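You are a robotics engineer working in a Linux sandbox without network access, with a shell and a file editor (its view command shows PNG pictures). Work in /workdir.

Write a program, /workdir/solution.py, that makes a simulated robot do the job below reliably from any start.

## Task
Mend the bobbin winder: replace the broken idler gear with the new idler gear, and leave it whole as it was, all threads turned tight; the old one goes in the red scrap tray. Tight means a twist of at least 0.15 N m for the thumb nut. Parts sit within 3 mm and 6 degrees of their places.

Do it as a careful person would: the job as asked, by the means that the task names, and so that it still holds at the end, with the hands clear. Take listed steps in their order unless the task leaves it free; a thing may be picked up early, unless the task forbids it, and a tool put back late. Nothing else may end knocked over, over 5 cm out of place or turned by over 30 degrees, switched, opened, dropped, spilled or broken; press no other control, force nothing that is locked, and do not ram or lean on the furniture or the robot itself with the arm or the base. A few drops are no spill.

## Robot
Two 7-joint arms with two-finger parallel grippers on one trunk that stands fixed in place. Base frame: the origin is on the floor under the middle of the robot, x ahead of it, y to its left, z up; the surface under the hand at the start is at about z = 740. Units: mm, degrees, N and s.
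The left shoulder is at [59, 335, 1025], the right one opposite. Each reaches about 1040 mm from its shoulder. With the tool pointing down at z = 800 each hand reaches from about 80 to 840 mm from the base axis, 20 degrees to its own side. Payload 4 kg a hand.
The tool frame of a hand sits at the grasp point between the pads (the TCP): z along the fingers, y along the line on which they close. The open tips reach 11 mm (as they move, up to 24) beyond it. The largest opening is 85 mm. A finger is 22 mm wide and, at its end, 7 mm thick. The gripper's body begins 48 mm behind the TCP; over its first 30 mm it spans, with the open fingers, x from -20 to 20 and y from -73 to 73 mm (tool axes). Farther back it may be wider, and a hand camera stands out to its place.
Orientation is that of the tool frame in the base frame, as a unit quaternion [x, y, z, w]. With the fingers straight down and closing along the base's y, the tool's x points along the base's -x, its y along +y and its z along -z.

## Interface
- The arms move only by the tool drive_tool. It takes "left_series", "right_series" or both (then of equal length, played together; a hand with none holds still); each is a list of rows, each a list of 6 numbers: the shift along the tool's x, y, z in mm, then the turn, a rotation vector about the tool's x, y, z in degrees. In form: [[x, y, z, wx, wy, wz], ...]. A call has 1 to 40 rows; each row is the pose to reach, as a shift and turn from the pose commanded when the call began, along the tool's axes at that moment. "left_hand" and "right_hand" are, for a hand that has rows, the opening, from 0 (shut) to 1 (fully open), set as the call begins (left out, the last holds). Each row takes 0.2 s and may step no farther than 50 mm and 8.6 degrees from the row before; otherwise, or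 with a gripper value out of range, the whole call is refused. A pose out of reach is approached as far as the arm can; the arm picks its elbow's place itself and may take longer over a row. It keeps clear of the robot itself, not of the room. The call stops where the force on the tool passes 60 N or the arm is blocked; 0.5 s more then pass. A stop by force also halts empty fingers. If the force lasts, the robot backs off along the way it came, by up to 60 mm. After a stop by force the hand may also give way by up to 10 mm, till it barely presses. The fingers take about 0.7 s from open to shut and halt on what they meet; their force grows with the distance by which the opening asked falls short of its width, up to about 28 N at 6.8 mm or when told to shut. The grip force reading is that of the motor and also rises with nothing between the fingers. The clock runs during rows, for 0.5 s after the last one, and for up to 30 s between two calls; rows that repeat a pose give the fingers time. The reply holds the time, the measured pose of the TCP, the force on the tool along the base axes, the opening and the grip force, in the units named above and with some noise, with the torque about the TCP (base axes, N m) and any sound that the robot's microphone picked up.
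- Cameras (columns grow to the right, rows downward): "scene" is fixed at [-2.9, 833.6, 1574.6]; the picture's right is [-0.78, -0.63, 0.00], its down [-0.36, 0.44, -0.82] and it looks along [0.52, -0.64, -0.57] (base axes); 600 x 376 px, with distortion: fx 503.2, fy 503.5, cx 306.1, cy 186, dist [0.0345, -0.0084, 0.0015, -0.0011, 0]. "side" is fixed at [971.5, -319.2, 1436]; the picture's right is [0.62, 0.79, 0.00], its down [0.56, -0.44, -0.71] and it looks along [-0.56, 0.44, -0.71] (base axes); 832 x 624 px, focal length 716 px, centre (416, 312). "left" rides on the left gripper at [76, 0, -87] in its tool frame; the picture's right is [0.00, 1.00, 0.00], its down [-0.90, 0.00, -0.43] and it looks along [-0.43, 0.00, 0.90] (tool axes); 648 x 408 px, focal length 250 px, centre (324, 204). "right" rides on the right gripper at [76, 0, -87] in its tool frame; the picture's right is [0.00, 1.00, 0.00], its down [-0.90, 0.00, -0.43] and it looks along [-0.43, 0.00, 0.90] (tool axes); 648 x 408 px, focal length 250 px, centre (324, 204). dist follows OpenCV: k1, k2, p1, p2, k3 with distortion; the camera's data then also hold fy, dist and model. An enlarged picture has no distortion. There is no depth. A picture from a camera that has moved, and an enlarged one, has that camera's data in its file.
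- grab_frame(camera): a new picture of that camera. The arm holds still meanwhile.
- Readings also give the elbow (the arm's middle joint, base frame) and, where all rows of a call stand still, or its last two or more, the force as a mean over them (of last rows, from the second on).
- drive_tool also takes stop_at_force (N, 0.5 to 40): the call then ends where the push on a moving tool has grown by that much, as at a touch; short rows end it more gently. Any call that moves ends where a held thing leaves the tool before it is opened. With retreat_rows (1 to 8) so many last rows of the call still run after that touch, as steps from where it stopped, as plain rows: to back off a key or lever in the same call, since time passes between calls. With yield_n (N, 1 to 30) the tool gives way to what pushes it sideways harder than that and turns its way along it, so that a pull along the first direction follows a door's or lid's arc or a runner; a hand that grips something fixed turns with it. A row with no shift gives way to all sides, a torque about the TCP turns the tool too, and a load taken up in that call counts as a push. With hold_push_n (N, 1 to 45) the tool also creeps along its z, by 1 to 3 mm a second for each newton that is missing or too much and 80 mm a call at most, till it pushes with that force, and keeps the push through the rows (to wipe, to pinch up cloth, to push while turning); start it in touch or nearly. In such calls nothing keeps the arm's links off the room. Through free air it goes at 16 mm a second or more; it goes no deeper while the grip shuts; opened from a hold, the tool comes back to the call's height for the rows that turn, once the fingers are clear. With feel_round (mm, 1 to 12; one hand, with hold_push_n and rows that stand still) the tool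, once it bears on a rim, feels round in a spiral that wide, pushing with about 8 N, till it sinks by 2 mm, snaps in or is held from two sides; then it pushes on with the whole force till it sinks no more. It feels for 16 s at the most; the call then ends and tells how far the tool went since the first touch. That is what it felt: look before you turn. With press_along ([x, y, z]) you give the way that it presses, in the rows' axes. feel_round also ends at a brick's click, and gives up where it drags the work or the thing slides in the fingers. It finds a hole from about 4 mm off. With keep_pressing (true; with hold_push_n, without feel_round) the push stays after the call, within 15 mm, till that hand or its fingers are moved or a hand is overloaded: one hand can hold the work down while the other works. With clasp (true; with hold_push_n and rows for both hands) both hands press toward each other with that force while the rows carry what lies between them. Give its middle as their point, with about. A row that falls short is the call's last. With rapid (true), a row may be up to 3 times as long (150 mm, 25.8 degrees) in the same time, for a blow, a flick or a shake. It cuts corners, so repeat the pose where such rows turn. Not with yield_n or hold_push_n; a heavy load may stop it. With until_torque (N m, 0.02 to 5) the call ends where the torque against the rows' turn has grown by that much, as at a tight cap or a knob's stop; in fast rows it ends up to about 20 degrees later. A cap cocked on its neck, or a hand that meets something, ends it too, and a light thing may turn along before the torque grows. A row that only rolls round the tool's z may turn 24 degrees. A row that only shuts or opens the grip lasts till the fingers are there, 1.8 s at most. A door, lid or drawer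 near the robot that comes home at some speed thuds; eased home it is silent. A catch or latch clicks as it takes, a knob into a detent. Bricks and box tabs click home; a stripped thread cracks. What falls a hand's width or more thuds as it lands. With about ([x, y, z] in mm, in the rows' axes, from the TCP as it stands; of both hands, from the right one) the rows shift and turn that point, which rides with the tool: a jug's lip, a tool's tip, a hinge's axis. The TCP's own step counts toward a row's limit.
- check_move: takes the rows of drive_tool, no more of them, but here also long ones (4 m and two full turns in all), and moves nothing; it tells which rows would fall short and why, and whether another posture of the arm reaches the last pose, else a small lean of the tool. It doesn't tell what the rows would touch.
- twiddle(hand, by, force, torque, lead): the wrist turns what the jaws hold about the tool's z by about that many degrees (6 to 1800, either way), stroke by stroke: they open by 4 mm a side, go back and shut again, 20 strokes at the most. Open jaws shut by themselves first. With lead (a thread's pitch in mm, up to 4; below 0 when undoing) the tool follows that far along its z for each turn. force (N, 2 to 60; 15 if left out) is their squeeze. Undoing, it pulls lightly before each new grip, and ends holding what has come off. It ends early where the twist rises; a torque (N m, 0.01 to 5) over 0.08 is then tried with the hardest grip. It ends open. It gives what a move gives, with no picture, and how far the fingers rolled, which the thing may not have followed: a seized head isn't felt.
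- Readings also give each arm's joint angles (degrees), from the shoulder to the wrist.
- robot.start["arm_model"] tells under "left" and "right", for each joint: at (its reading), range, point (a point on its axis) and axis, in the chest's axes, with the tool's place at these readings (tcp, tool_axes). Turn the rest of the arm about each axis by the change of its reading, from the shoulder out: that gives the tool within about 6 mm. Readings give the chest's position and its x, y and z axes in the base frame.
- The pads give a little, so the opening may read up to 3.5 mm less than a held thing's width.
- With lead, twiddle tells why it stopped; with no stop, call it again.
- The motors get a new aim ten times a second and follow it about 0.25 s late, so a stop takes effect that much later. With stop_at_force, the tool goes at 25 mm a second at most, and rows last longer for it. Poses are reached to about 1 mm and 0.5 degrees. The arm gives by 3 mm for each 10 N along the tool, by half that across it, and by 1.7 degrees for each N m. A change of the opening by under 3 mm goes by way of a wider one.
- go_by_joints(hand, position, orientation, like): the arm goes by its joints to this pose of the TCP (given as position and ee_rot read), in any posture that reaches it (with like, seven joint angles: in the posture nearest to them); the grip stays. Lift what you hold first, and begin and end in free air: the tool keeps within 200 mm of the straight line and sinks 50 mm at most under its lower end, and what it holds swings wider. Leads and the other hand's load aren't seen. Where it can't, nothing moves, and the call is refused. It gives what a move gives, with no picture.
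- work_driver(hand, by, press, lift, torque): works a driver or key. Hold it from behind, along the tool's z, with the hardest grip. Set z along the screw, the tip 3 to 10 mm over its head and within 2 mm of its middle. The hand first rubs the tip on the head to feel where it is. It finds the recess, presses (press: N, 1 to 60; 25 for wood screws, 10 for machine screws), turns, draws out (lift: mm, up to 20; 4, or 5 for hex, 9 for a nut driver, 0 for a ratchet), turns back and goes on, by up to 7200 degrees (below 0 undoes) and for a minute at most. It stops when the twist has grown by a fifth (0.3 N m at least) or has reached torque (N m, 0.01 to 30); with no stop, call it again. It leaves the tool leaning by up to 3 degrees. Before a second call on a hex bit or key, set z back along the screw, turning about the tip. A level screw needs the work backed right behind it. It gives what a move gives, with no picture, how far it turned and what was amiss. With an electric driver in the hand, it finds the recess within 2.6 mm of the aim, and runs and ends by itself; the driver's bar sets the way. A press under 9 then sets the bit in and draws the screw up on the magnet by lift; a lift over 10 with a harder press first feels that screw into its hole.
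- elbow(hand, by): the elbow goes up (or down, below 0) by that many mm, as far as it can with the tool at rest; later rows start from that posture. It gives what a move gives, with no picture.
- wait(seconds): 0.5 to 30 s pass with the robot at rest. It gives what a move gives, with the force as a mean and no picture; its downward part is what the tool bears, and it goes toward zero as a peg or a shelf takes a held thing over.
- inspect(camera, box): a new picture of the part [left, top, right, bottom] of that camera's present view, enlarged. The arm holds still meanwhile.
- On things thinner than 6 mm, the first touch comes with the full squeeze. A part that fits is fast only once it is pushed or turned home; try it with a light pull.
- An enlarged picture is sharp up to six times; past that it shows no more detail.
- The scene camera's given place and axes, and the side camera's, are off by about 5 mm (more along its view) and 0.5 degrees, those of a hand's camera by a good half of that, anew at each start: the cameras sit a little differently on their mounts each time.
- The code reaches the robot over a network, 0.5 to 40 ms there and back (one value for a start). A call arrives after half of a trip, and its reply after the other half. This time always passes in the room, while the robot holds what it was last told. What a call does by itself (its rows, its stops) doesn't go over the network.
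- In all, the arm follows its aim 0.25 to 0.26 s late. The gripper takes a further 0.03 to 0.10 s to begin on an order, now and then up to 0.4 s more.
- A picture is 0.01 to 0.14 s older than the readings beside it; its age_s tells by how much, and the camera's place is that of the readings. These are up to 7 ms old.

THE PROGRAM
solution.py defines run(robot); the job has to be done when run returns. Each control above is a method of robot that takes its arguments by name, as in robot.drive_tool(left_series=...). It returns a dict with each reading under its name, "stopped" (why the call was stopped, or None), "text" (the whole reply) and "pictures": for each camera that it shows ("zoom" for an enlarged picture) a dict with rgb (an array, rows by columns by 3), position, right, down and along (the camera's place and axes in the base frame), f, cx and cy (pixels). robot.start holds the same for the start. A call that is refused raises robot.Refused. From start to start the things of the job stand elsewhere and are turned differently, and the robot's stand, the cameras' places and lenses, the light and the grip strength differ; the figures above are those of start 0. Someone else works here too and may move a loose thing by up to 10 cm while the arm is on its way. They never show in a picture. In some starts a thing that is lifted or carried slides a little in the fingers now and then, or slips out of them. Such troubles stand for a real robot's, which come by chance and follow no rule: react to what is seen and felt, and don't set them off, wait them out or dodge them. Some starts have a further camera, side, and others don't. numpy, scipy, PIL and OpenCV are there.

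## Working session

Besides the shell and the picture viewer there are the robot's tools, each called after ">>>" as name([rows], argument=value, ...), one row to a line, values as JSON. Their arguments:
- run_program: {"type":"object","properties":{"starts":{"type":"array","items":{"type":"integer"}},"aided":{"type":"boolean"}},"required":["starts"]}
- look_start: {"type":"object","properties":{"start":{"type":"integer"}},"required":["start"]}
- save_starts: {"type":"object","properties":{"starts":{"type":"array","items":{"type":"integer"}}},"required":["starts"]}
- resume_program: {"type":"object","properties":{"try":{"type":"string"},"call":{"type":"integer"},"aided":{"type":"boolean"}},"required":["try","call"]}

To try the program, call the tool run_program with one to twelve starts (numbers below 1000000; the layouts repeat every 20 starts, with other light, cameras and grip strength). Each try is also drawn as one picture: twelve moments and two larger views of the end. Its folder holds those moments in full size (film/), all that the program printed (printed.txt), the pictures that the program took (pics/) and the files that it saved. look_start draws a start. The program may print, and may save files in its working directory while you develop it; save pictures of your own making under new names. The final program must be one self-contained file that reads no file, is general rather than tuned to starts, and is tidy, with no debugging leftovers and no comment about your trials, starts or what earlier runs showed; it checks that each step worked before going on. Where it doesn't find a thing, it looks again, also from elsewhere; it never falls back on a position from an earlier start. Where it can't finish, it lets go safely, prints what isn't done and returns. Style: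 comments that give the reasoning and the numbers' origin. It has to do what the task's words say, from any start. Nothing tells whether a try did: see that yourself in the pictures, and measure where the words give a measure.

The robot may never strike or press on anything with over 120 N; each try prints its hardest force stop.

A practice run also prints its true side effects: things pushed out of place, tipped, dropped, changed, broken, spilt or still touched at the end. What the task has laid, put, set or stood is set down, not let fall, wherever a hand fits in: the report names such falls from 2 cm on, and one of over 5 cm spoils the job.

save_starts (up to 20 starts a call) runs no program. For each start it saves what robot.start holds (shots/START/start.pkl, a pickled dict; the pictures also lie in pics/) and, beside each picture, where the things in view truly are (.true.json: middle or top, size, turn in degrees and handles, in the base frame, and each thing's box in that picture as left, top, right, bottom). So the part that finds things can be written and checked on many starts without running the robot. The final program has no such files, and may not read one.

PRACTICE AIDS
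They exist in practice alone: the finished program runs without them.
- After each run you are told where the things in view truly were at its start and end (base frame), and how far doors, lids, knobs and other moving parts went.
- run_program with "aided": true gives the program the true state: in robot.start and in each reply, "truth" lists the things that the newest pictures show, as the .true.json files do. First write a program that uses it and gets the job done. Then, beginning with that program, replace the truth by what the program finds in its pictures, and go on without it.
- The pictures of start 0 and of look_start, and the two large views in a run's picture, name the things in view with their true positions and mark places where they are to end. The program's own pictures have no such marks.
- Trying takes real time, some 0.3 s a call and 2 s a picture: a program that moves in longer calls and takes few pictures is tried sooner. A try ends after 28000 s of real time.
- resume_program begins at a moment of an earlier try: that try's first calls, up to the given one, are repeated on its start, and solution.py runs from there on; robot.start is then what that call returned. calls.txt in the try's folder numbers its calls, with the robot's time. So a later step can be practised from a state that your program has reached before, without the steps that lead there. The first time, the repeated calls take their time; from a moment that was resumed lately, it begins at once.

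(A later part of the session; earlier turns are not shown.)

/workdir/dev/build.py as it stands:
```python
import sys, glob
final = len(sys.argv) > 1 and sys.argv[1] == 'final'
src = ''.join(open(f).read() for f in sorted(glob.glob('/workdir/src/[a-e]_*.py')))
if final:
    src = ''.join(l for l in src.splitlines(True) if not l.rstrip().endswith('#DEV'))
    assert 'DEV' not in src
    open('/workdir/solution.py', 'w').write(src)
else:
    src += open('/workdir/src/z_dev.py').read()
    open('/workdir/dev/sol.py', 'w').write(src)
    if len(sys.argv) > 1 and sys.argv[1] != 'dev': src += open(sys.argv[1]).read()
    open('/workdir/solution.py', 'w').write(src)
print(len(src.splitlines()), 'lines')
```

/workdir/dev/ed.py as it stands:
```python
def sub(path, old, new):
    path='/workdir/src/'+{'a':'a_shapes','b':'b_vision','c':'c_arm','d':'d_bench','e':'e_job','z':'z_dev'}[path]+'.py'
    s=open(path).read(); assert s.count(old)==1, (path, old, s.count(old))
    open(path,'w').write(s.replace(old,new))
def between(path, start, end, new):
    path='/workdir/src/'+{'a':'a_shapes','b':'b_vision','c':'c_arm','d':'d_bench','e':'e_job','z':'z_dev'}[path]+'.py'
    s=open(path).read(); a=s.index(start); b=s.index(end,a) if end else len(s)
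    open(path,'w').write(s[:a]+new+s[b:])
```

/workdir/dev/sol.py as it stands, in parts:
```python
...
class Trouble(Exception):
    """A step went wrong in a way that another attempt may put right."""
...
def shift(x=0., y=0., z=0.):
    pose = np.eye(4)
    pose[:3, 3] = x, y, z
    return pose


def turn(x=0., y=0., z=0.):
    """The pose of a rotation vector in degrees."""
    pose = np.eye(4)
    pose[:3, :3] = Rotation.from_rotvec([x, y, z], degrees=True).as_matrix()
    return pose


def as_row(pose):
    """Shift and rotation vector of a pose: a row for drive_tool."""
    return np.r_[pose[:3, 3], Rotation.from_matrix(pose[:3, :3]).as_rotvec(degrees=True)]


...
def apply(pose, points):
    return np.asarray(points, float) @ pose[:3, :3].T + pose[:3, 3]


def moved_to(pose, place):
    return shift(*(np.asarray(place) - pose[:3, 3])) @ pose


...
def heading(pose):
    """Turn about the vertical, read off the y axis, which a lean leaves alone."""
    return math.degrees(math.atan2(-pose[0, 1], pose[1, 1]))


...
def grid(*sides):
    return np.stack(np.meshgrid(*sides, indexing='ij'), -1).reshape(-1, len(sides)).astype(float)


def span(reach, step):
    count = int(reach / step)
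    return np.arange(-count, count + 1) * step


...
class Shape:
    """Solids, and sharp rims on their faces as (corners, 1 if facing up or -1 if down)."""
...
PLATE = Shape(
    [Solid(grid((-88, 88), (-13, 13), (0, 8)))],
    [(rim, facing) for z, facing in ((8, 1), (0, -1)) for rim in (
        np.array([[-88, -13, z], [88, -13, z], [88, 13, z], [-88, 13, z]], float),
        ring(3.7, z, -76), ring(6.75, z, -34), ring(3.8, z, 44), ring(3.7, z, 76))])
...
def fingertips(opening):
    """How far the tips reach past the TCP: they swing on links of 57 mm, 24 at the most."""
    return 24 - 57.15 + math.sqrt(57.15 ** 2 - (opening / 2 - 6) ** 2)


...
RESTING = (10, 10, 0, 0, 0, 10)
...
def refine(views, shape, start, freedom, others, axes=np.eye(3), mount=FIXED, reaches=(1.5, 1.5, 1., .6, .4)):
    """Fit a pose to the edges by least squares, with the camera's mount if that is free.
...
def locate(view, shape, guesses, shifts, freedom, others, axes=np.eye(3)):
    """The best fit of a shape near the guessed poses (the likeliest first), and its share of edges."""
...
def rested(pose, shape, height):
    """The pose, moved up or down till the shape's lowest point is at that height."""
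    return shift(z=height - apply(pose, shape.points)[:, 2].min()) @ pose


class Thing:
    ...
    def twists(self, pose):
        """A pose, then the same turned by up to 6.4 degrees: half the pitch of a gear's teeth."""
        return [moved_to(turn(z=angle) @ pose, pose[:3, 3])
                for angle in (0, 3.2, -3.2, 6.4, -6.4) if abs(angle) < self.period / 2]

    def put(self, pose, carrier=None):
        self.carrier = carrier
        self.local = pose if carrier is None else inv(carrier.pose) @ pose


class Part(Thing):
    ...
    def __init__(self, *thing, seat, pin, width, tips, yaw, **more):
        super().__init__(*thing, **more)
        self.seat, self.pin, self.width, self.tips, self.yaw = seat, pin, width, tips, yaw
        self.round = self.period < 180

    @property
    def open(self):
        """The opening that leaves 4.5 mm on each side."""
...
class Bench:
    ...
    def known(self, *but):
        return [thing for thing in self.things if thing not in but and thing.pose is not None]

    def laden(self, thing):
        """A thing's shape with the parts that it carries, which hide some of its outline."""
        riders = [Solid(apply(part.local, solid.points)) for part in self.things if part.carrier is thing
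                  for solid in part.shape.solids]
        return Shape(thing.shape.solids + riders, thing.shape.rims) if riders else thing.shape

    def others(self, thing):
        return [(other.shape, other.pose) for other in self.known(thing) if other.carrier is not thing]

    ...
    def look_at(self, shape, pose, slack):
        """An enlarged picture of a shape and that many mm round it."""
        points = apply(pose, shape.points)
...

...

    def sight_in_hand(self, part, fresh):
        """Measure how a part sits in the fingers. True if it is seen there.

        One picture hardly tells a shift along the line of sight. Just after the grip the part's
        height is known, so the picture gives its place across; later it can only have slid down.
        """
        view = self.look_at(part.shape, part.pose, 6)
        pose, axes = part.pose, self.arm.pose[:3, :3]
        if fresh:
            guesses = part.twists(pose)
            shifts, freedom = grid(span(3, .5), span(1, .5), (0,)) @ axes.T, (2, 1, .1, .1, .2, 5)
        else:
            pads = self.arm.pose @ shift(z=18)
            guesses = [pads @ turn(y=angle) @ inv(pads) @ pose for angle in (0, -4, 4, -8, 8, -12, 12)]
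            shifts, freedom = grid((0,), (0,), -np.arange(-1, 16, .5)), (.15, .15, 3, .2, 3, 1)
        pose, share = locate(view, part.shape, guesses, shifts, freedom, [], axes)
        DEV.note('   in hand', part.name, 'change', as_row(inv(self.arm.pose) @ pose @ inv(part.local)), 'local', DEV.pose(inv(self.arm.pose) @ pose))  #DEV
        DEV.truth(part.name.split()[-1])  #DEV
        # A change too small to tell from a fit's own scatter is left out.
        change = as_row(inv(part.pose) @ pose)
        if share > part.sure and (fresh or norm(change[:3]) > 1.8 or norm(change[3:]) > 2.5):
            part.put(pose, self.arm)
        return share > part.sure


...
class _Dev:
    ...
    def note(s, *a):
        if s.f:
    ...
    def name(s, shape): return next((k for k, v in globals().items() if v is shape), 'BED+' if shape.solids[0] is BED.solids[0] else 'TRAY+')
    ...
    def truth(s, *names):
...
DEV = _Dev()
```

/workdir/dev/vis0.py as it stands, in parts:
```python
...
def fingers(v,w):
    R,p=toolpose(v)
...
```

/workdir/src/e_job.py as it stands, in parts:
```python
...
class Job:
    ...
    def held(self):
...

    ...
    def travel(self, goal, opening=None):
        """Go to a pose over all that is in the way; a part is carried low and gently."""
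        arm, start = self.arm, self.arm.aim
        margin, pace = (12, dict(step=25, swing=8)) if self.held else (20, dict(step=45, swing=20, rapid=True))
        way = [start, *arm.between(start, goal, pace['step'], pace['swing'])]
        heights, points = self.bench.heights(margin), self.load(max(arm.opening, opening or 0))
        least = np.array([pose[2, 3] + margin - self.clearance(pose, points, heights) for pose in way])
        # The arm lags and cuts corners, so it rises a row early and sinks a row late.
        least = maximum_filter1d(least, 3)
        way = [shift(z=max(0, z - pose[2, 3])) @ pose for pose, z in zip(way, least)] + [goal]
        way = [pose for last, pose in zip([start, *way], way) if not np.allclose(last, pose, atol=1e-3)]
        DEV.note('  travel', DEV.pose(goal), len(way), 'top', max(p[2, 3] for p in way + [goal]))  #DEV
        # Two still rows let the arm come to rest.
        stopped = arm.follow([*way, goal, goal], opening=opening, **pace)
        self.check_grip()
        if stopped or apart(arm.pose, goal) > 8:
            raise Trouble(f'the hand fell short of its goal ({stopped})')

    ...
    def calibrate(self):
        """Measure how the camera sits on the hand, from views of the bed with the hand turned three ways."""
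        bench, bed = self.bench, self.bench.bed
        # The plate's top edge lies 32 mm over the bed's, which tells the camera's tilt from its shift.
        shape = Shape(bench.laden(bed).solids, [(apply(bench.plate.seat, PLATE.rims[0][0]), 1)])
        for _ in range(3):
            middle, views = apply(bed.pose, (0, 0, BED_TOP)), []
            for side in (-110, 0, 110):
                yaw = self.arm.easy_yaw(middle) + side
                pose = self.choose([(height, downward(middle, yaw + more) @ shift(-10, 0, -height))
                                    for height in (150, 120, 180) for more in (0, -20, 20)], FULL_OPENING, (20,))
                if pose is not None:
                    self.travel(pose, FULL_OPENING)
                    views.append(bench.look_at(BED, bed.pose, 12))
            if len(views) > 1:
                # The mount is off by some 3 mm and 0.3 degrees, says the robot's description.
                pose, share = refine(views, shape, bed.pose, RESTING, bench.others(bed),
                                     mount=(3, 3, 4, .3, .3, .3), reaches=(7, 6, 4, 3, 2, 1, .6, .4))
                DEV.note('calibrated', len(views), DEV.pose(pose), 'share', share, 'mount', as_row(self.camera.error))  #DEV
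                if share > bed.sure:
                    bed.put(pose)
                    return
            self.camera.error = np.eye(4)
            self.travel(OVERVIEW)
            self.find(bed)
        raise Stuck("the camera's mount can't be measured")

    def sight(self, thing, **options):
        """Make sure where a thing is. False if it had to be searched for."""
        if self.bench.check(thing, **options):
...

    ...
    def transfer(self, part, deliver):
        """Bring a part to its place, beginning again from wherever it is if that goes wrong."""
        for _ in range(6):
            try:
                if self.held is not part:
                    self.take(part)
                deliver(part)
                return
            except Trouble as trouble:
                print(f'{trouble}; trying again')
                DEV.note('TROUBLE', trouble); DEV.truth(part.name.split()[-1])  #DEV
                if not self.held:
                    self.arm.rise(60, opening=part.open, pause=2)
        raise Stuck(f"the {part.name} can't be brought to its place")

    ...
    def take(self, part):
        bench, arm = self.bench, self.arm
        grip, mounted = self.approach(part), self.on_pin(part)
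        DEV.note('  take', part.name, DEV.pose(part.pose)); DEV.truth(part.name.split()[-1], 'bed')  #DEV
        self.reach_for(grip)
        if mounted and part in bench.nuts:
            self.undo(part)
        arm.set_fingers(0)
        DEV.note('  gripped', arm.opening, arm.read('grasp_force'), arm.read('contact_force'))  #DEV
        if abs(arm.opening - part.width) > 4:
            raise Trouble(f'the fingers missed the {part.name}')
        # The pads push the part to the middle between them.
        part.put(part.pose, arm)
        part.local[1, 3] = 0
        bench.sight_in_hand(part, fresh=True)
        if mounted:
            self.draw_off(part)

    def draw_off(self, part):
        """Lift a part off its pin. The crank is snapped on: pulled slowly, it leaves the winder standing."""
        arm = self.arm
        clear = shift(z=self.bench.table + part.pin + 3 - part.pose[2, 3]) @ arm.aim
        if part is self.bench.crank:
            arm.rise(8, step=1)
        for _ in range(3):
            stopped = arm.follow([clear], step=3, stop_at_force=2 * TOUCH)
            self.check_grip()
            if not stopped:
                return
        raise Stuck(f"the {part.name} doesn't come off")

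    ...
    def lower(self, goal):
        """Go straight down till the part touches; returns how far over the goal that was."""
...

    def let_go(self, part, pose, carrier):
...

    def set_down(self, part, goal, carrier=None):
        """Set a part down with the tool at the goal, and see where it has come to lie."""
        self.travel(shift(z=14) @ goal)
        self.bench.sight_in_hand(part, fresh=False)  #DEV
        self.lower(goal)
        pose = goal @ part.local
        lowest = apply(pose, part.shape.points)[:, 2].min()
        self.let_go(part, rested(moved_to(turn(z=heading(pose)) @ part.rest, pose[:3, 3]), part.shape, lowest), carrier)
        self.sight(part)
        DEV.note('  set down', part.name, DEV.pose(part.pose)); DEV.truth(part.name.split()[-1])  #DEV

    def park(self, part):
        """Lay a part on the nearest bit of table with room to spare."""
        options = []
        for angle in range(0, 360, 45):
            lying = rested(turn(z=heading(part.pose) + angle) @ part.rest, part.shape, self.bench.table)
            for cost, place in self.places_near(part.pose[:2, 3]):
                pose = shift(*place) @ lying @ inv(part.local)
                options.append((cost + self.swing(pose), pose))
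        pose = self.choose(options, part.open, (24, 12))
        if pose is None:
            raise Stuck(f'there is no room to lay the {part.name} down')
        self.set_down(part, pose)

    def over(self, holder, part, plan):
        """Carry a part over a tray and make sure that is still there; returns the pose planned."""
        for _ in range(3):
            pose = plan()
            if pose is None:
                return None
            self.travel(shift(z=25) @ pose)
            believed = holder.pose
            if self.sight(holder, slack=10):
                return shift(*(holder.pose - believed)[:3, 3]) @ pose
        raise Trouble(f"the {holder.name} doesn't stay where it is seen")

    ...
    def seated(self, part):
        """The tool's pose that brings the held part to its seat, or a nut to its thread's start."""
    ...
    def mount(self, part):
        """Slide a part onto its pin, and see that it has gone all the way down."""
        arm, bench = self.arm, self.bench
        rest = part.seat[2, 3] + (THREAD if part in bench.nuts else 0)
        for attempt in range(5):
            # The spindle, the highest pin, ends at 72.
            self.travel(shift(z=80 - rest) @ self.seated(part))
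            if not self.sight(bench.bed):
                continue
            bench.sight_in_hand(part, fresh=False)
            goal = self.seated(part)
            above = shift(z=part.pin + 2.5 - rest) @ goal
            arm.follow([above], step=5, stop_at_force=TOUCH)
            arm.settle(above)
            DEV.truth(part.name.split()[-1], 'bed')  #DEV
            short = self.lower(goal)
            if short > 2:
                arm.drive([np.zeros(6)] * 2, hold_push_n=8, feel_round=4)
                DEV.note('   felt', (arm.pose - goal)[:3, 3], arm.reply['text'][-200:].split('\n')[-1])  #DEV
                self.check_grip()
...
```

```bash
cd /workdir && cat > /tmp/p1.py <<'EOF'
import sys; sys.path.insert(0,'/workdir/dev')
from ed import *
sub('e', """        # The plate's top edge lies 32 mm over the bed's, which tells the camera's tilt from its shift.
        shape = Shape(bench.laden(bed).solids, [(apply(bench.plate.seat, PLATE.rims[0][0]), 1)])
""", """        # The plate's top edge lies 32 mm over the bed's, which tells the camera's tilt from its shift.
        rough = bench.laden(bed)
        fine = Shape(rough.solids, [(apply(bench.plate.seat, PLATE.rims[0][0]), 1)])
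""")
sub('e', """                pose, share = refine(views, shape, bed.pose, RESTING, bench.others(bed),
                                     mount=(3, 3, 4, .3, .3, .3), reaches=(7, 6, 4, 3, 2, 1, .6, .4))
""", """                # The teal edge can't be mistaken for another, so it is fitted first, from far off.
                pose, _ = refine(views, rough, bed.pose, RESTING, bench.others(bed),
                                 mount=(4, 4, 4, 0, 0, 0), reaches=(16, 12, 8, 5, 3, 2))
                pose, share = refine(views, fine, pose, RESTING, bench.others(bed),
                                     mount=(3, 3, 3, .3, .3, .3), reaches=(2, 1.5, 1, .6, .4))
""")
between('d', "    def sight_in_hand(self, part, fresh):", None, '''    def measure_grip(self, part):
        """Measure how a part sits in the fingers that have just shut on it.

        One picture hardly tells a shift along the line of sight, but the part's height is known.
        """
        view, axes = self.look_at(part.shape, part.pose, 6), self.arm.pose[:3, :3]
        pose, share = locate(view, part.shape, part.twists(part.pose), grid(span(3, .5), span(1, .5), (0,)) @ axes.T,
                             (2, 1, .1, .1, .2, 5), [], axes)
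        DEV.note('   gripped at', part.name, 'share', share, 'change', as_row(inv(self.arm.pose) @ pose @ inv(part.local)), 'local', DEV.pose(inv(self.arm.pose) @ pose)); DEV.truth(part.name.split()[-1])  #DEV
        if share > part.sure:
            part.put(pose, self.arm)

    def has_slid(self, part):
        """Whether a part has slid in the fingers; if so its new place there is measured.

        Between flat pads it can only shift along the tool's x and z and turn about its y.
        """
        view, tool = self.look_at(part.shape, part.pose, 12), self.arm.pose
        axes, pads = tool[:3, :3], tool @ shift(z=fingertips(part.width) - 6)
        _, before = refine([view], part.shape, part.pose, (.3, .3, .3, .3, .5, 1), [], axes, reaches=(.6, .4))
        guesses = [pads @ turn(y=angle) @ inv(pads) @ part.pose for angle in sorted(span(24, 4), key=abs)]
        shifts = grid(span(6, .75), (0,), np.arange(-2, 16, .75)) @ axes.T
        pose, share = locate(view, part.shape, guesses, shifts, (1, .3, 3, .3, 3, 1), [], axes)
        change = as_row(inv(part.pose) @ pose)
        DEV.note('   in hand', part.name, 'before', before, 'share', share, 'change', as_row(inv(pads) @ pose @ inv(part.pose) @ pads)); DEV.truth(part.name.split()[-1])  #DEV
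        # Smaller changes can't be told from a fit's own scatter.
        slid = share > max(part.sure, before + .1) and (norm(change[:3]) > 1.8 or norm(change[3:]) > 2.5)
        if slid:
            part.put(pose, self.arm)
        return slid
''')
sub('e', "        bench.sight_in_hand(part, fresh=True)\n", "        bench.measure_grip(part)\n")
sub('e', """        margin, pace = (12, dict(step=25, swing=8)) if self.held else (20, dict(step=45, swing=20, rapid=True))
""", """        margin = self.held.sag if self.held else 20
        pace = dict(step=25, swing=8) if self.held else dict(step=45, swing=20, rapid=True)
""")
sub('d', """        self.round = self.period < 180
""", """        self.round = self.period < 180
        # The room to leave under it when it is carried, in case it slides and tips in the fingers.
        self.sag = 13 + .15 * self.shape.radius
""")
sub('e', """        arm = self.arm
        clear = shift(z=self.bench.table + part.pin + 3 - part.pose[2, 3]) @ arm.aim
""", """        arm = self.arm
        clear = shift(z=self.bench.table + part.pin + 12 - part.pose[2, 3]) @ arm.aim
""")
between('e', "    def set_down(self, part, goal, carrier=None):", "    def park(self, part):", '''    def set_down(self, part, goal, carrier=None):
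        """Set a part down with the tool at the goal, and see where it has come to lie."""
        floor = apply(goal @ part.local, part.shape.points)[:, 2].min()
        self.travel(shift(z=part.sag) @ goal)
        if self.bench.has_slid(part):
            raise Trouble(f'the {part.name} has slid in the fingers')
        self.lower(goal)
        lying = moved_to(turn(z=heading(part.pose)) @ part.rest, part.pose[:3, 3])
        self.let_go(part, rested(lying, part.shape, floor), carrier)
        self.sight(part)
        DEV.note('  set down', part.name, DEV.pose(part.pose)); DEV.truth(part.name.split()[-1])  #DEV

''')
sub('e', "            self.travel(shift(z=25) @ pose)\n", "            self.travel(shift(z=part.sag + 10) @ pose)\n")
sub('e', """            self.travel(shift(z=80 - rest) @ self.seated(part))
            if not self.sight(bench.bed):
                continue
            bench.sight_in_hand(part, fresh=False)
            goal = self.seated(part)
""", """            self.travel(shift(z=72 + part.sag - rest) @ self.seated(part))
            if not self.sight(bench.bed):
                continue
            if bench.has_slid(part) or attempt == 3:
                self.park(part)
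                raise Trouble(f'the {part.name} needs a new grip')
            goal = self.seated(part)
""")
sub('e', "        for _ in range(6):\n            try:", "        for _ in range(10):\n            try:")
EOF
python3 /tmp/p1.py && python3 dev/build.py && grep -n "sight_in_hand" src/*
```

```text
1396 lines
```

>>> run_program(starts=[120,121,122,123,124,125,126,127,128,129,130,131], aided=true)

```text
start 120: the program ran to its end; ended at 643 s after 316 calls; force stops 0; side effects: none; picture: runs/015_start120/film.png
truly, at the start (base frame, mm): bobbin winder bed middle [549.0, 115.0, 773.0], turned -105.0 degrees; drive gear middle [558.0, 149.0, 784.0], turned -105.0 degrees; spindle gear middle [537.0, 74.0, 787.0], turned -105.0 degrees; idler gear middle [410.0, 50.0, 751.0], turned -7.0 degrees; bridge plate middle [549.0, 116.0, 790.0], turned -105.0 degrees; thumb nut middle [569.0, 189.0, 802.0], turned -105.0 degrees; thumb nut middle [529.0, 43.0, 802.0], turned -105.0 degrees; crank middle [542.0, 153.0, 820.0], turned -105.0 degrees; broken idler gear middle [545.0, 103.0, 773.0], turned -105.0 degrees; red scrap tray top [585.0, -157.0, 744.0], turned 100.0 degrees; scrap tray middle [585.0, -157.0, 748.0], turned -80.0 degrees; spares dish middle [533.0, 362.0, 748.0], turned -101.0 degrees; bobbin winder leaflet middle [782.0, 143.0, 873.0], turned -86.0 degrees
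truly, at the end (base frame, mm): bobbin winder bed middle [545.0, 117.0, 773.0], turned -103.0 degrees; drive gear middle [553.0, 151.0, 784.0], turned -103.0 degrees; spindle gear middle [535.0, 75.0, 787.0], turned -103.0 degrees; idler gear middle [542.0, 104.0, 773.0], turned -26.0 degrees; bridge plate middle [545.0, 118.0, 790.0], turned -103.0 degrees; thumb nut middle [563.0, 192.0, 802.0], turned 164.0 degrees; thumb nut middle [527.0, 44.0, 802.0], turned -23.0 degrees; crank middle [537.0, 155.0, 820.0], turned -103.0 degrees; broken idler gear middle [582.0, -141.0, 755.0], turned -90.0 degrees; red scrap tray top [585.0, -157.0, 744.0], turned 100.0 degrees; bobbin winder leaflet middle [782.0, 143.0, 873.0], turned -86.0 degrees; spares dish middle [533.0, 362.0, 748.0], turned -101.0 degrees; scrap tray middle [585.0, -157.0, 748.0], turned -80.0 degrees
The bobbin winder is mended.

start 121: the program ran to its end; ended at 600 s after 290 calls; force stops 0; side effects: none; picture: runs/015_start121/film.png
truly, at the start (base frame, mm): bobbin winder bed middle [464.0, 72.0, 773.0], turned -61.0 degrees; drive gear middle [447.0, 102.0, 784.0], turned -61.0 degrees; spindle gear middle [484.0, 34.0, 787.0], turned -61.0 degrees; idler gear middle [308.0, 206.0, 751.0], turned -27.0 degrees; bridge plate middle [463.0, 73.0, 790.0], turned -61.0 degrees; thumb nut middle [427.0, 139.0, 802.0], turned -61.0 degrees; thumb nut middle [500.0, 6.0, 802.0], turned -61.0 degrees; crank middle [432.0, 94.0, 820.0], turned -61.0 degrees; broken idler gear middle [470.0, 60.0, 773.0], turned -61.0 degrees; red scrap tray top [487.0, -193.0, 744.0], turned 81.0 degrees; scrap tray middle [487.0, -193.0, 748.0], turned -99.0 degrees; spares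 dish middle [410.0, 311.0, 748.0], turned -101.0 degrees; bobbin winder leaflet middle [693.0, 111.0, 873.0], turned -90.0 degrees
truly, at the end (base frame, mm): bobbin winder bed middle [462.0, 72.0, 773.0], turned -62.0 degrees; drive gear middle [446.0, 103.0, 784.0], turned -62.0 degrees; spindle gear middle [483.0, 34.0, 787.0], turned -54.0 degrees; idler gear middle [469.0, 61.0, 773.0], turned -37.0 degrees; bridge plate middle [463.0, 73.0, 790.0], turned -62.0 degrees; thumb nut middle [426.0, 140.0, 802.0], turned -134.0 degrees; thumb nut middle [498.0, 6.0, 802.0], turned 5.0 degrees; crank middle [431.0, 95.0, 820.0], turned -62.0 degrees; broken idler gear middle [489.0, -194.0, 755.0], turned -60.0 degrees; red scrap tray top [487.0, -193.0, 744.0], turned 81.0 degrees; bobbin winder leaflet middle [693.0, 111.0, 873.0], turned -90.0 degrees; spares dish middle [410.0, 311.0, 748.0], turned -101.0 degrees; scrap tray middle [487.0, -193.0, 748.0], turned -99.0 degrees
The bobbin winder is mended.

start 122: the program ran to its end; ended at 607 s after 308 calls; force stops 0; side effects: none; picture: runs/015_start122/film.png
truly, at the start (base frame, mm): bobbin winder bed middle [388.0, 82.0, 773.0], turned -108.0 degrees; drive gear middle [399.0, 115.0, 784.0], turned -108.0 degrees; spindle gear middle [375.0, 41.0, 787.0], turned -108.0 degrees; idler gear middle [358.0, 296.0, 751.0], turned 100.0 degrees; bridge plate middle [389.0, 83.0, 790.0], turned -108.0 degrees; thumb nut middle [413.0, 155.0, 802.0], turned -108.0 degrees; thumb nut middle [365.0, 10.0, 802.0], turned -108.0 degrees; crank middle [384.0, 120.0, 820.0], turned -108.0 degrees; broken idler gear middle [384.0, 69.0, 773.0], turned -108.0 degrees; red scrap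 tray top [534.0, -111.0, 744.0], turned 96.0 degrees; scrap tray middle [534.0, -111.0, 748.0], turned -84.0 degrees; spares dish middle [472.0, 371.0, 748.0], turned -103.0 degrees; bobbin winder leaflet middle [719.0, 152.0, 873.0], turned -94.0 degrees
truly, at the end (base frame, mm): bobbin winder bed middle [387.0, 83.0, 773.0], turned -109.0 degrees; drive gear middle [398.0, 116.0, 784.0], turned -109.0 degrees; spindle gear middle [373.0, 42.0, 787.0], turned -110.0 degrees; idler gear middle [383.0, 71.0, 773.0], turned 84.0 degrees; bridge plate middle [387.0, 84.0, 790.0], turned -108.0 degrees; thumb nut middle [412.0, 156.0, 802.0], turned 91.0 degrees; thumb nut middle [363.0, 12.0, 802.0], turned -105.0 degrees; crank middle [383.0, 122.0, 820.0], turned -110.0 degrees; broken idler gear middle [534.0, -113.0, 755.0], turned -90.0 degrees; red scrap tray top [534.0, -111.0, 744.0], turned 96.0 degrees; scrap tray middle [534.0, -111.0, 748.0], turned -84.0 degrees; bobbin winder leaflet middle [719.0, 152.0, 873.0], turned -94.0 degrees; spares dish middle [472.0, 371.0, 748.0], turned -103.0 degrees
the bridge plate has slid in the fingers; trying again
The bobbin winder is mended.

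start 123: the program ran to its end; ended at 76 s after 60 calls; force stops 0; side effects: none; picture: runs/015_start123/film.png
truly, at the start (base frame, mm): bobbin winder bed middle [466.0, 69.0, 773.0], turned -97.0 degrees; drive gear middle [470.0, 103.0, 784.0], turned -97.0 degrees; spindle gear middle [460.0, 26.0, 787.0], turned -97.0 degrees; idler gear middle [508.0, 242.0, 751.0], turned 124.0 degrees; bridge plate middle [466.0, 70.0, 790.0], turned -97.0 degrees; thumb nut middle [475.0, 145.0, 802.0], turned -97.0 degrees; thumb nut middle [457.0, -6.0, 802.0], turned -97.0 degrees; crank middle [454.0, 106.0, 820.0], turned -97.0 degrees; broken idler gear middle [464.0, 56.0, 773.0], turned -97.0 degrees; red scrap tray top [420.0, -96.0, 744.0], turned -2.0 degrees; scrap tray middle [420.0, -96.0, 748.0], turned 178.0 degrees; spares dish middle [387.0, 311.0, 748.0], turned -92.0 degrees; bobbin winder leaflet middle [703.0, 58.0, 873.0], turned -81.0 degrees
truly, at the end (base frame, mm): bobbin winder bed middle [466.0, 69.0, 773.0], turned -97.0 degrees; drive gear middle [470.0, 104.0, 784.0], turned -97.0 degrees; spindle gear middle [460.0, 26.0, 787.0], turned -97.0 degrees; idler gear middle [508.0, 242.0, 751.0], turned 124.0 degrees; bridge plate middle [466.0, 70.0, 790.0], turned -97.0 degrees; thumb nut middle [475.0, 145.0, 802.0], turned -97.0 degrees; thumb nut middle [457.0, -6.0, 802.0], turned -97.0 degrees; crank middle [438.0, 106.0, 788.0], turned -89.0 degrees; broken idler gear middle [464.0, 56.0, 773.0], turned -97.0 degrees; red scrap tray top [420.0, -96.0, 744.0], turned -2.0 degrees; scrap tray middle [420.0, -96.0, 748.0], turned 178.0 degrees; bobbin winder leaflet middle [703.0, 58.0, 873.0], turned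 -81.0 degrees
the crank has left the fingers; trying again
Stopped: the crank is nowhere to be seen. Not done: take off the crank, take off the first nut, take off the second nut, take off the bridge plate, put the broken gear in the tray, fit the new gear, put the bridge plate back, put the first nut back, turn the first nut tight, put the second nut back, turn the second nut tight, put the crank back.

start 124: the program ran to its end; ended at 635 s after 317 calls; force stops 0; side effects: none; picture: runs/015_start124/film.png
truly, at the start (base frame, mm): bobbin winder bed middle [350.0, 113.0, 773.0], turned -142.0 degrees; drive gear middle [378.0, 134.0, 784.0], turned -142.0 degrees; spindle gear middle [316.0, 86.0, 787.0], turned -142.0 degrees; idler gear middle [499.0, 288.0, 751.0], turned 85.0 degrees; bridge plate middle [351.0, 113.0, 790.0], turned -142.0 degrees; thumb nut middle [411.0, 160.0, 802.0], turned -142.0 degrees; thumb nut middle [291.0, 67.0, 802.0], turned -142.0 degrees; crank middle [368.0, 148.0, 820.0], turned -142.0 degrees; broken idler gear middle [340.0, 105.0, 773.0], turned -142.0 degrees; red scrap tray top [495.0, -71.0, 744.0], turned 101.0 degrees; scrap tray middle [495.0, -71.0, 748.0], turned -79.0 degrees; spares dish middle [421.0, 419.0, 748.0], turned -97.0 degrees; bobbin winder leaflet middle [681.0, 180.0, 873.0], turned -95.0 degrees
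truly, at the end (base frame, mm): bobbin winder bed middle [349.0, 115.0, 773.0], turned -142.0 degrees; drive gear middle [377.0, 136.0, 784.0], turned -142.0 degrees; spindle gear middle [315.0, 88.0, 787.0], turned -143.0 degrees; idler gear middle [338.0, 107.0, 773.0], turned 65.0 degrees; bridge plate middle [349.0, 115.0, 790.0], turned -142.0 degrees; thumb nut middle [410.0, 162.0, 802.0], turned 94.0 degrees; thumb nut middle [290.0, 69.0, 802.0], turned -141.0 degrees; crank middle [366.0, 149.0, 820.0], turned -142.0 degrees; broken idler gear middle [494.0, -70.0, 755.0], turned -120.0 degrees; red scrap tray top [495.0, -71.0, 744.0], turned 101.0 degrees; scrap tray middle [495.0, -71.0, 748.0], turned -79.0 degrees; bobbin winder leaflet middle [681.0, 180.0, 873.0], turned -95.0 degrees; spares dish middle [421.0, 419.0, 748.0], turned -97.0 degrees
the thumb nut has slid in the fingers; trying again
The bobbin winder is mended.

start 125: the program ran to its end; ended at 598 s after 294 calls; force stops 0; side effects: none; picture: runs/015_start125/film.png
truly, at the start (base frame, mm): bobbin winder bed middle [466.0, 48.0, 773.0], turned -89.0 degrees; drive gear middle [465.0, 83.0, 784.0], turned -89.0 degrees; spindle gear middle [466.0, 5.0, 787.0], turned -89.0 degrees; idler gear middle [641.0, 188.0, 751.0], turned -17.0 degrees; bridge plate middle [465.0, 49.0, 790.0], turned -89.0 degrees; thumb nut middle [464.0, 125.0, 802.0], turned -89.0 degrees; thumb nut middle [467.0, -27.0, 802.0], turned -89.0 degrees; crank middle [448.0, 83.0, 820.0], turned -89.0 degrees; broken idler gear middle [466.0, 35.0, 773.0], turned -89.0 degrees; red scrap tray top [613.0, 46.0, 744.0], turned -85.0 degrees; spares dish middle [541.0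, 269.0, 748.0], turned -97.0 degrees; scrap tray middle [613.0, 46.0, 748.0], turned 95.0 degrees
truly, at the end (base frame, mm): bobbin winder bed middle [464.0, 49.0, 773.0], turned -88.0 degrees; drive gear middle [463.0, 84.0, 784.0], turned -88.0 degrees; spindle gear middle [466.0, 5.0, 787.0], turned -81.0 degrees; idler gear middle [464.0, 36.0, 773.0], turned -17.0 degrees; bridge plate middle [464.0, 50.0, 790.0], turned -88.0 degrees; thumb nut middle [462.0, 126.0, 802.0], turned 155.0 degrees; thumb nut middle [467.0, -26.0, 802.0], turned -39.0 degrees; crank middle [447.0, 84.0, 820.0], turned -88.0 degrees; broken idler gear middle [613.0, 45.0, 755.0], turned -90.0 degrees; red scrap tray top [613.0, 46.0, 744.0], turned -85.0 degrees; scrap tray middle [613.0, 46.0, 748.0], turned 95.0 degrees; spares dish middle [541.0, 269.0, 748.0], turned -97.0 degrees; bobbin winder leaflet middle [826.0, 41.0, 873.0], turned -87.0 degrees
The bobbin winder is mended.

start 126: the program ran to its end; ended at 672 s after 340 calls; force stops 0; side effects: none; picture: runs/015_start126/film.png
truly, at the start (base frame, mm): bobbin winder bed middle [446.0, 79.0, 773.0], turned -92.0 degrees; drive gear middle [447.0, 114.0, 784.0], turned -92.0 degrees; spindle gear middle [444.0, 36.0, 787.0], turned -92.0 degrees; idler gear middle [450.0, 221.0, 751.0], turned -2.0 degrees; bridge plate middle [446.0, 80.0, 790.0], turned -92.0 degrees; thumb nut middle [449.0, 156.0, 802.0], turned -92.0 degrees; thumb nut middle [443.0, 4.0, 802.0], turned -92.0 degrees; crank middle [431.0, 114.0, 820.0], turned -92.0 degrees; broken idler gear middle [446.0, 66.0, 773.0], turned -92.0 degrees; red scrap tray top [553.0, -162.0, 744.0], turned 78.0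 degrees; spares dish middle [470.0, 320.0, 748.0], turned -97.0 degrees; scrap tray middle [553.0, -162.0, 748.0], turned -102.0 degrees; bobbin winder leaflet middle [749.0, 97.0, 873.0], turned -83.0 degrees
truly, at the end (base frame, mm): bobbin winder bed middle [443.0, 80.0, 773.0], turned -91.0 degrees; drive gear middle [443.0, 116.0, 784.0], turned -91.0 degrees; spindle gear middle [441.0, 37.0, 787.0], turned -67.0 degrees; idler gear middle [442.0, 67.0, 773.0], turned 0.0 degrees; bridge plate middle [442.0, 82.0, 790.0], turned -92.0 degrees; thumb nut middle [444.0, 157.0, 802.0], turned 175.0 degrees; thumb nut middle [441.0, 5.0, 802.0], turned 52.0 degrees; crank middle [426.0, 116.0, 820.0], turned -90.0 degrees; broken idler gear middle [542.0, -162.0, 755.0], turned -90.0 degrees; red scrap tray top [553.0, -162.0, 744.0], turned 78.0 degrees; spares dish middle [470.0, 320.0, 748.0], turned -97.0 degrees; bobbin winder leaflet middle [749.0, 97.0, 873.0], turned -83.0 degrees; scrap tray middle [553.0, -162.0, 748.0], turned -102.0 degrees
the thumb nut needs a new grip; trying again
the thumb nut needs a new grip; trying again
The bobbin winder is mended.

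start 127: the program ran to its end; ended at 644 s after 330 calls; force stops 0; side effects: none; picture: runs/015_start127/film.png
truly, at the start (base frame, mm): bobbin winder bed middle [551.0, 208.0, 773.0], turned -124.0 degrees; drive gear middle [570.0, 237.0, 784.0], turned -124.0 degrees; spindle gear middle [526.0, 173.0, 787.0], turned -124.0 degrees; idler gear middle [622.0, 442.0, 751.0], turned 154.0 degrees; bridge plate middle [551.0, 209.0, 790.0], turned -124.0 degrees; thumb nut middle [594.0, 272.0, 802.0], turned -124.0 degrees; thumb nut middle [508.0, 147.0, 802.0], turned -124.0 degrees; crank middle [557.0, 247.0, 820.0], turned -124.0 degrees; broken idler gear middle [543.0, 198.0, 773.0], turned -124.0 degrees; red scrap tray top [596.0, -107.0, 744.0], turned 110.0 degrees; spares dish middle [497.0, 410.0, 748.0], turned -90.0 degrees; scrap tray middle [596.0, -107.0, 748.0], turned -70.0 degrees; bobbin winder leaflet middle [786.0, 204.0, 873.0], turned -94.0 degrees
truly, at the end (base frame, mm): bobbin winder bed middle [549.0, 208.0, 773.0], turned -124.0 degrees; drive gear middle [568.0, 237.0, 784.0], turned -124.0 degrees; spindle gear middle [524.0, 173.0, 787.0], turned -124.0 degrees; idler gear middle [541.0, 198.0, 773.0], turned 145.0 degrees; bridge plate middle [549.0, 209.0, 790.0], turned -124.0 degrees; thumb nut middle [592.0, 272.0, 802.0], turned -13.0 degrees; thumb nut middle [506.0, 146.0, 802.0], turned -32.0 degrees; crank middle [555.0, 247.0, 820.0], turned -124.0 degrees; broken idler gear middle [595.0, -107.0, 755.0], turned -120.0 degrees; red scrap tray top [596.0, -107.0, 744.0], turned 110.0 degrees; bobbin winder leaflet middle [786.0, 204.0, 873.0], turned -94.0 degrees; spares dish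 middle [497.0, 410.0, 748.0], turned -90.0 degrees; scrap tray middle [596.0, -107.0, 748.0], turned -70.0 degrees
The bobbin winder is mended.

start 128: the program ran to its end; ended at 622 s after 316 calls; force stops 0; side effects: none; picture: runs/015_start128/film.png
truly, at the start (base frame, mm): bobbin winder bed middle [501.0, 20.0, 773.0], turned -123.0 degrees; drive gear middle [520.0, 49.0, 784.0], turned -123.0 degrees; spindle gear middle [478.0, -17.0, 787.0], turned -123.0 degrees; idler gear middle [369.0, 205.0, 751.0], turned -162.0 degrees; bridge plate middle [502.0, 20.0, 790.0], turned -123.0 degrees; thumb nut middle [543.0, 84.0, 802.0], turned -123.0 degrees; thumb nut middle [460.0, -43.0, 802.0], turned -123.0 degrees; crank middle [506.0, 58.0, 820.0], turned -123.0 degrees; broken idler gear middle [494.0, 9.0, 773.0], turned -123.0 degrees; red scrap tray top [596.0, -177.0, 744.0], turned 74.0 degrees; spares dish middle [531.0, 321.0, 748.0], turned -72.0 degrees; scrap tray middle [596.0, -177.0, 748.0], turned -106.0 degrees; bobbin winder leaflet middle [786.0, 76.0, 873.0], turned -89.0 degrees
truly, at the end (base frame, mm): bobbin winder bed middle [500.0, 20.0, 773.0], turned -123.0 degrees; drive gear middle [519.0, 50.0, 784.0], turned -124.0 degrees; spindle gear middle [476.0, -16.0, 787.0], turned -114.0 degrees; idler gear middle [493.0, 9.0, 773.0], turned -175.0 degrees; bridge plate middle [500.0, 21.0, 790.0], turned -123.0 degrees; thumb nut middle [543.0, 85.0, 802.0], turned 148.0 degrees; thumb nut middle [459.0, -42.0, 802.0], turned -32.0 degrees; crank middle [505.0, 59.0, 820.0], turned -123.0 degrees; broken idler gear middle [594.0, -177.0, 755.0], turned -120.0 degrees; red scrap tray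 top [596.0, -177.0, 744.0], turned 74.0 degrees; bobbin winder leaflet middle [786.0, 76.0, 873.0], turned -89.0 degrees; scrap tray middle [596.0, -177.0, 748.0], turned -106.0 degrees; spares dish middle [531.0, 321.0, 748.0], turned -72.0 degrees
The bobbin winder is mended.

start 129: the program ran to its end; ended at 646 s after 311 calls; force stops 0; side effects: none; picture: runs/015_start129/film.png
truly, at the start (base frame, mm): bobbin winder bed middle [492.0, -26.0, 773.0], turned -54.0 degrees; drive gear middle [471.0, 2.0, 784.0], turned -54.0 degrees; spindle gear middle [517.0, -61.0, 787.0], turned -54.0 degrees; idler gear middle [536.0, 161.0, 751.0], turned -62.0 degrees; bridge plate middle [491.0, -25.0, 790.0], turned -54.0 degrees; thumb nut middle [447.0, 37.0, 802.0], turned -54.0 degrees; thumb nut middle [536.0, -87.0, 802.0], turned -54.0 degrees; crank middle [458.0, -7.0, 820.0], turned -54.0 degrees; broken idler gear middle [499.0, -36.0, 773.0], turned -54.0 degrees; red scrap tray top [538.0, -233.0, 744.0], turned 93.0 degrees; scrap tray middle [538.0, -233.0, 748.0], turned -87.0 degrees; spares dish middle [482.0, 277.0, 748.0], turned -62.0 degrees; bobbin winder leaflet middle [742.0, 27.0, 873.0], turned -80.0 degrees
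truly, at the end (base frame, mm): bobbin winder bed middle [492.0, -26.0, 773.0], turned -53.0 degrees; drive gear middle [471.0, 2.0, 784.0], turned -53.0 degrees; spindle gear middle [518.0, -61.0, 787.0], turned -46.0 degrees; idler gear middle [499.0, -36.0, 773.0], turned -53.0 degrees; bridge plate middle [491.0, -26.0, 790.0], turned -53.0 degrees; thumb nut middle [446.0, 36.0, 802.0], turned 101.0 degrees; thumb nut middle [537.0, -86.0, 802.0], turned 133.0 degrees; crank middle [457.0, -8.0, 820.0], turned -54.0 degrees; broken idler gear middle [527.0, -233.0, 755.0], turned -61.0 degrees; red scrap tray top [538.0, -233.0, 744.0], turned 93.0 degrees; bobbin winder leaflet middle [742.0, 27.0, 873.0], turned -80.0 degrees; scrap tray middle [538.0, -233.0, 748.0], turned -87.0 degrees; spares dish middle [482.0, 277.0, 748.0], turned -62.0 degrees
The bobbin winder is mended.

start 130: the program ran to its end; ended at 704 s after 350 calls; force stops 0; side effects: none; picture: runs/015_start130/film.png
truly, at the start (base frame, mm): bobbin winder bed middle [459.0, 139.0, 773.0], turned -91.0 degrees; drive gear middle [460.0, 174.0, 784.0], turned -91.0 degrees; spindle gear middle [458.0, 96.0, 787.0], turned -91.0 degrees; idler gear middle [478.0, 299.0, 751.0], turned 107.0 degrees; bridge plate middle [459.0, 140.0, 790.0], turned -91.0 degrees; thumb nut middle [461.0, 216.0, 802.0], turned -91.0 degrees; thumb nut middle [458.0, 64.0, 802.0], turned -91.0 degrees; crank middle [443.0, 175.0, 820.0], turned -91.0 degrees; broken idler gear middle [459.0, 126.0, 773.0], turned -91.0 degrees; red scrap tray top [476.0, -54.0, 744.0], turned 76.0 degrees; spares dish middle [417.0, 420.0, 748.0], turned -89.0 degrees; scrap tray middle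 [476.0, -54.0, 748.0], turned -104.0 degrees; bobbin winder leaflet middle [689.0, 166.0, 873.0], turned -84.0 degrees
truly, at the end (base frame, mm): bobbin winder bed middle [454.0, 142.0, 773.0], turned -89.0 degrees; drive gear middle [454.0, 178.0, 784.0], turned -90.0 degrees; spindle gear middle [455.0, 99.0, 787.0], turned -80.0 degrees; idler gear middle [455.0, 129.0, 773.0], turned 104.0 degrees; bridge plate middle [454.0, 144.0, 790.0], turned -89.0 degrees; thumb nut middle [453.0, 219.0, 802.0], turned 144.0 degrees; thumb nut middle [455.0, 67.0, 802.0], turned 168.0 degrees; crank middle [437.0, 178.0, 820.0], turned -89.0 degrees; broken idler gear middle [476.0, -56.0, 755.0], turned -90.0 degrees; red scrap tray top [476.0, -54.0, 744.0], turned 76.0 degrees; bobbin winder leaflet middle [689.0, 166.0, 873.0], turned -84.0 degrees; scrap tray middle [476.0, -54.0, 748.0], turned -104.0 degrees; spares dish middle [417.0, 420.0, 748.0], turned -89.0 degrees
the new gear needs a new grip; trying again
The bobbin winder is mended.

start 131: the program ran to its end; ended at 644 s after 316 calls; force stops 0; side effects: none; picture: runs/015_start131/film.png
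truly, at the start (base frame, mm): bobbin winder bed middle [659.0, 59.0, 773.0], turned -102.0 degrees; drive gear middle [666.0, 93.0, 784.0], turned -102.0 degrees; spindle gear middle [650.0, 17.0, 787.0], turned -102.0 degrees; idler gear middle [508.0, 85.0, 751.0], turned 151.0 degrees; bridge plate middle [659.0, 60.0, 790.0], turned -102.0 degrees; thumb nut middle [675.0, 135.0, 802.0], turned -102.0 degrees; thumb nut middle [643.0, -14.0, 802.0], turned -102.0 degrees; crank middle [650.0, 97.0, 820.0], turned -102.0 degrees; broken idler gear middle [656.0, 46.0, 773.0], turned -102.0 degrees; red scrap tray top [447.0, -93.0, 744.0], turned -42.0 degrees; scrap tray middle [447.0, -93.0, 748.0], turned 138.0 degrees; spares dish middle [583.0, 279.0, 748.0], turned -72.0 degrees
truly, at the end (base frame, mm): bobbin winder bed middle [658.0, 59.0, 773.0], turned -102.0 degrees; drive gear middle [665.0, 94.0, 784.0], turned -102.0 degrees; spindle gear middle [650.0, 17.0, 787.0], turned -102.0 degrees; idler gear middle [656.0, 46.0, 773.0], turned 143.0 degrees; bridge plate middle [659.0, 60.0, 790.0], turned -102.0 degrees; thumb nut middle [674.0, 135.0, 802.0], turned 154.0 degrees; thumb nut middle [643.0, -14.0, 802.0], turned -24.0 degrees; crank middle [649.0, 97.0, 820.0], turned -101.0 degrees; broken idler gear middle [446.0, -93.0, 755.0], turned -90.0 degrees; red scrap tray top [447.0, -93.0, 744.0], turned -42.0 degrees; bobbin winder leaflet middle [852.0, 60.0, 873.0], turned -92.0 degrees; spares dish middle [584.0, 279.0, 748.0], turned -72.0 degrees; scrap tray middle [447.0, -93.0, 748.0], turned 138.0 degrees
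The bobbin winder is mended.
```

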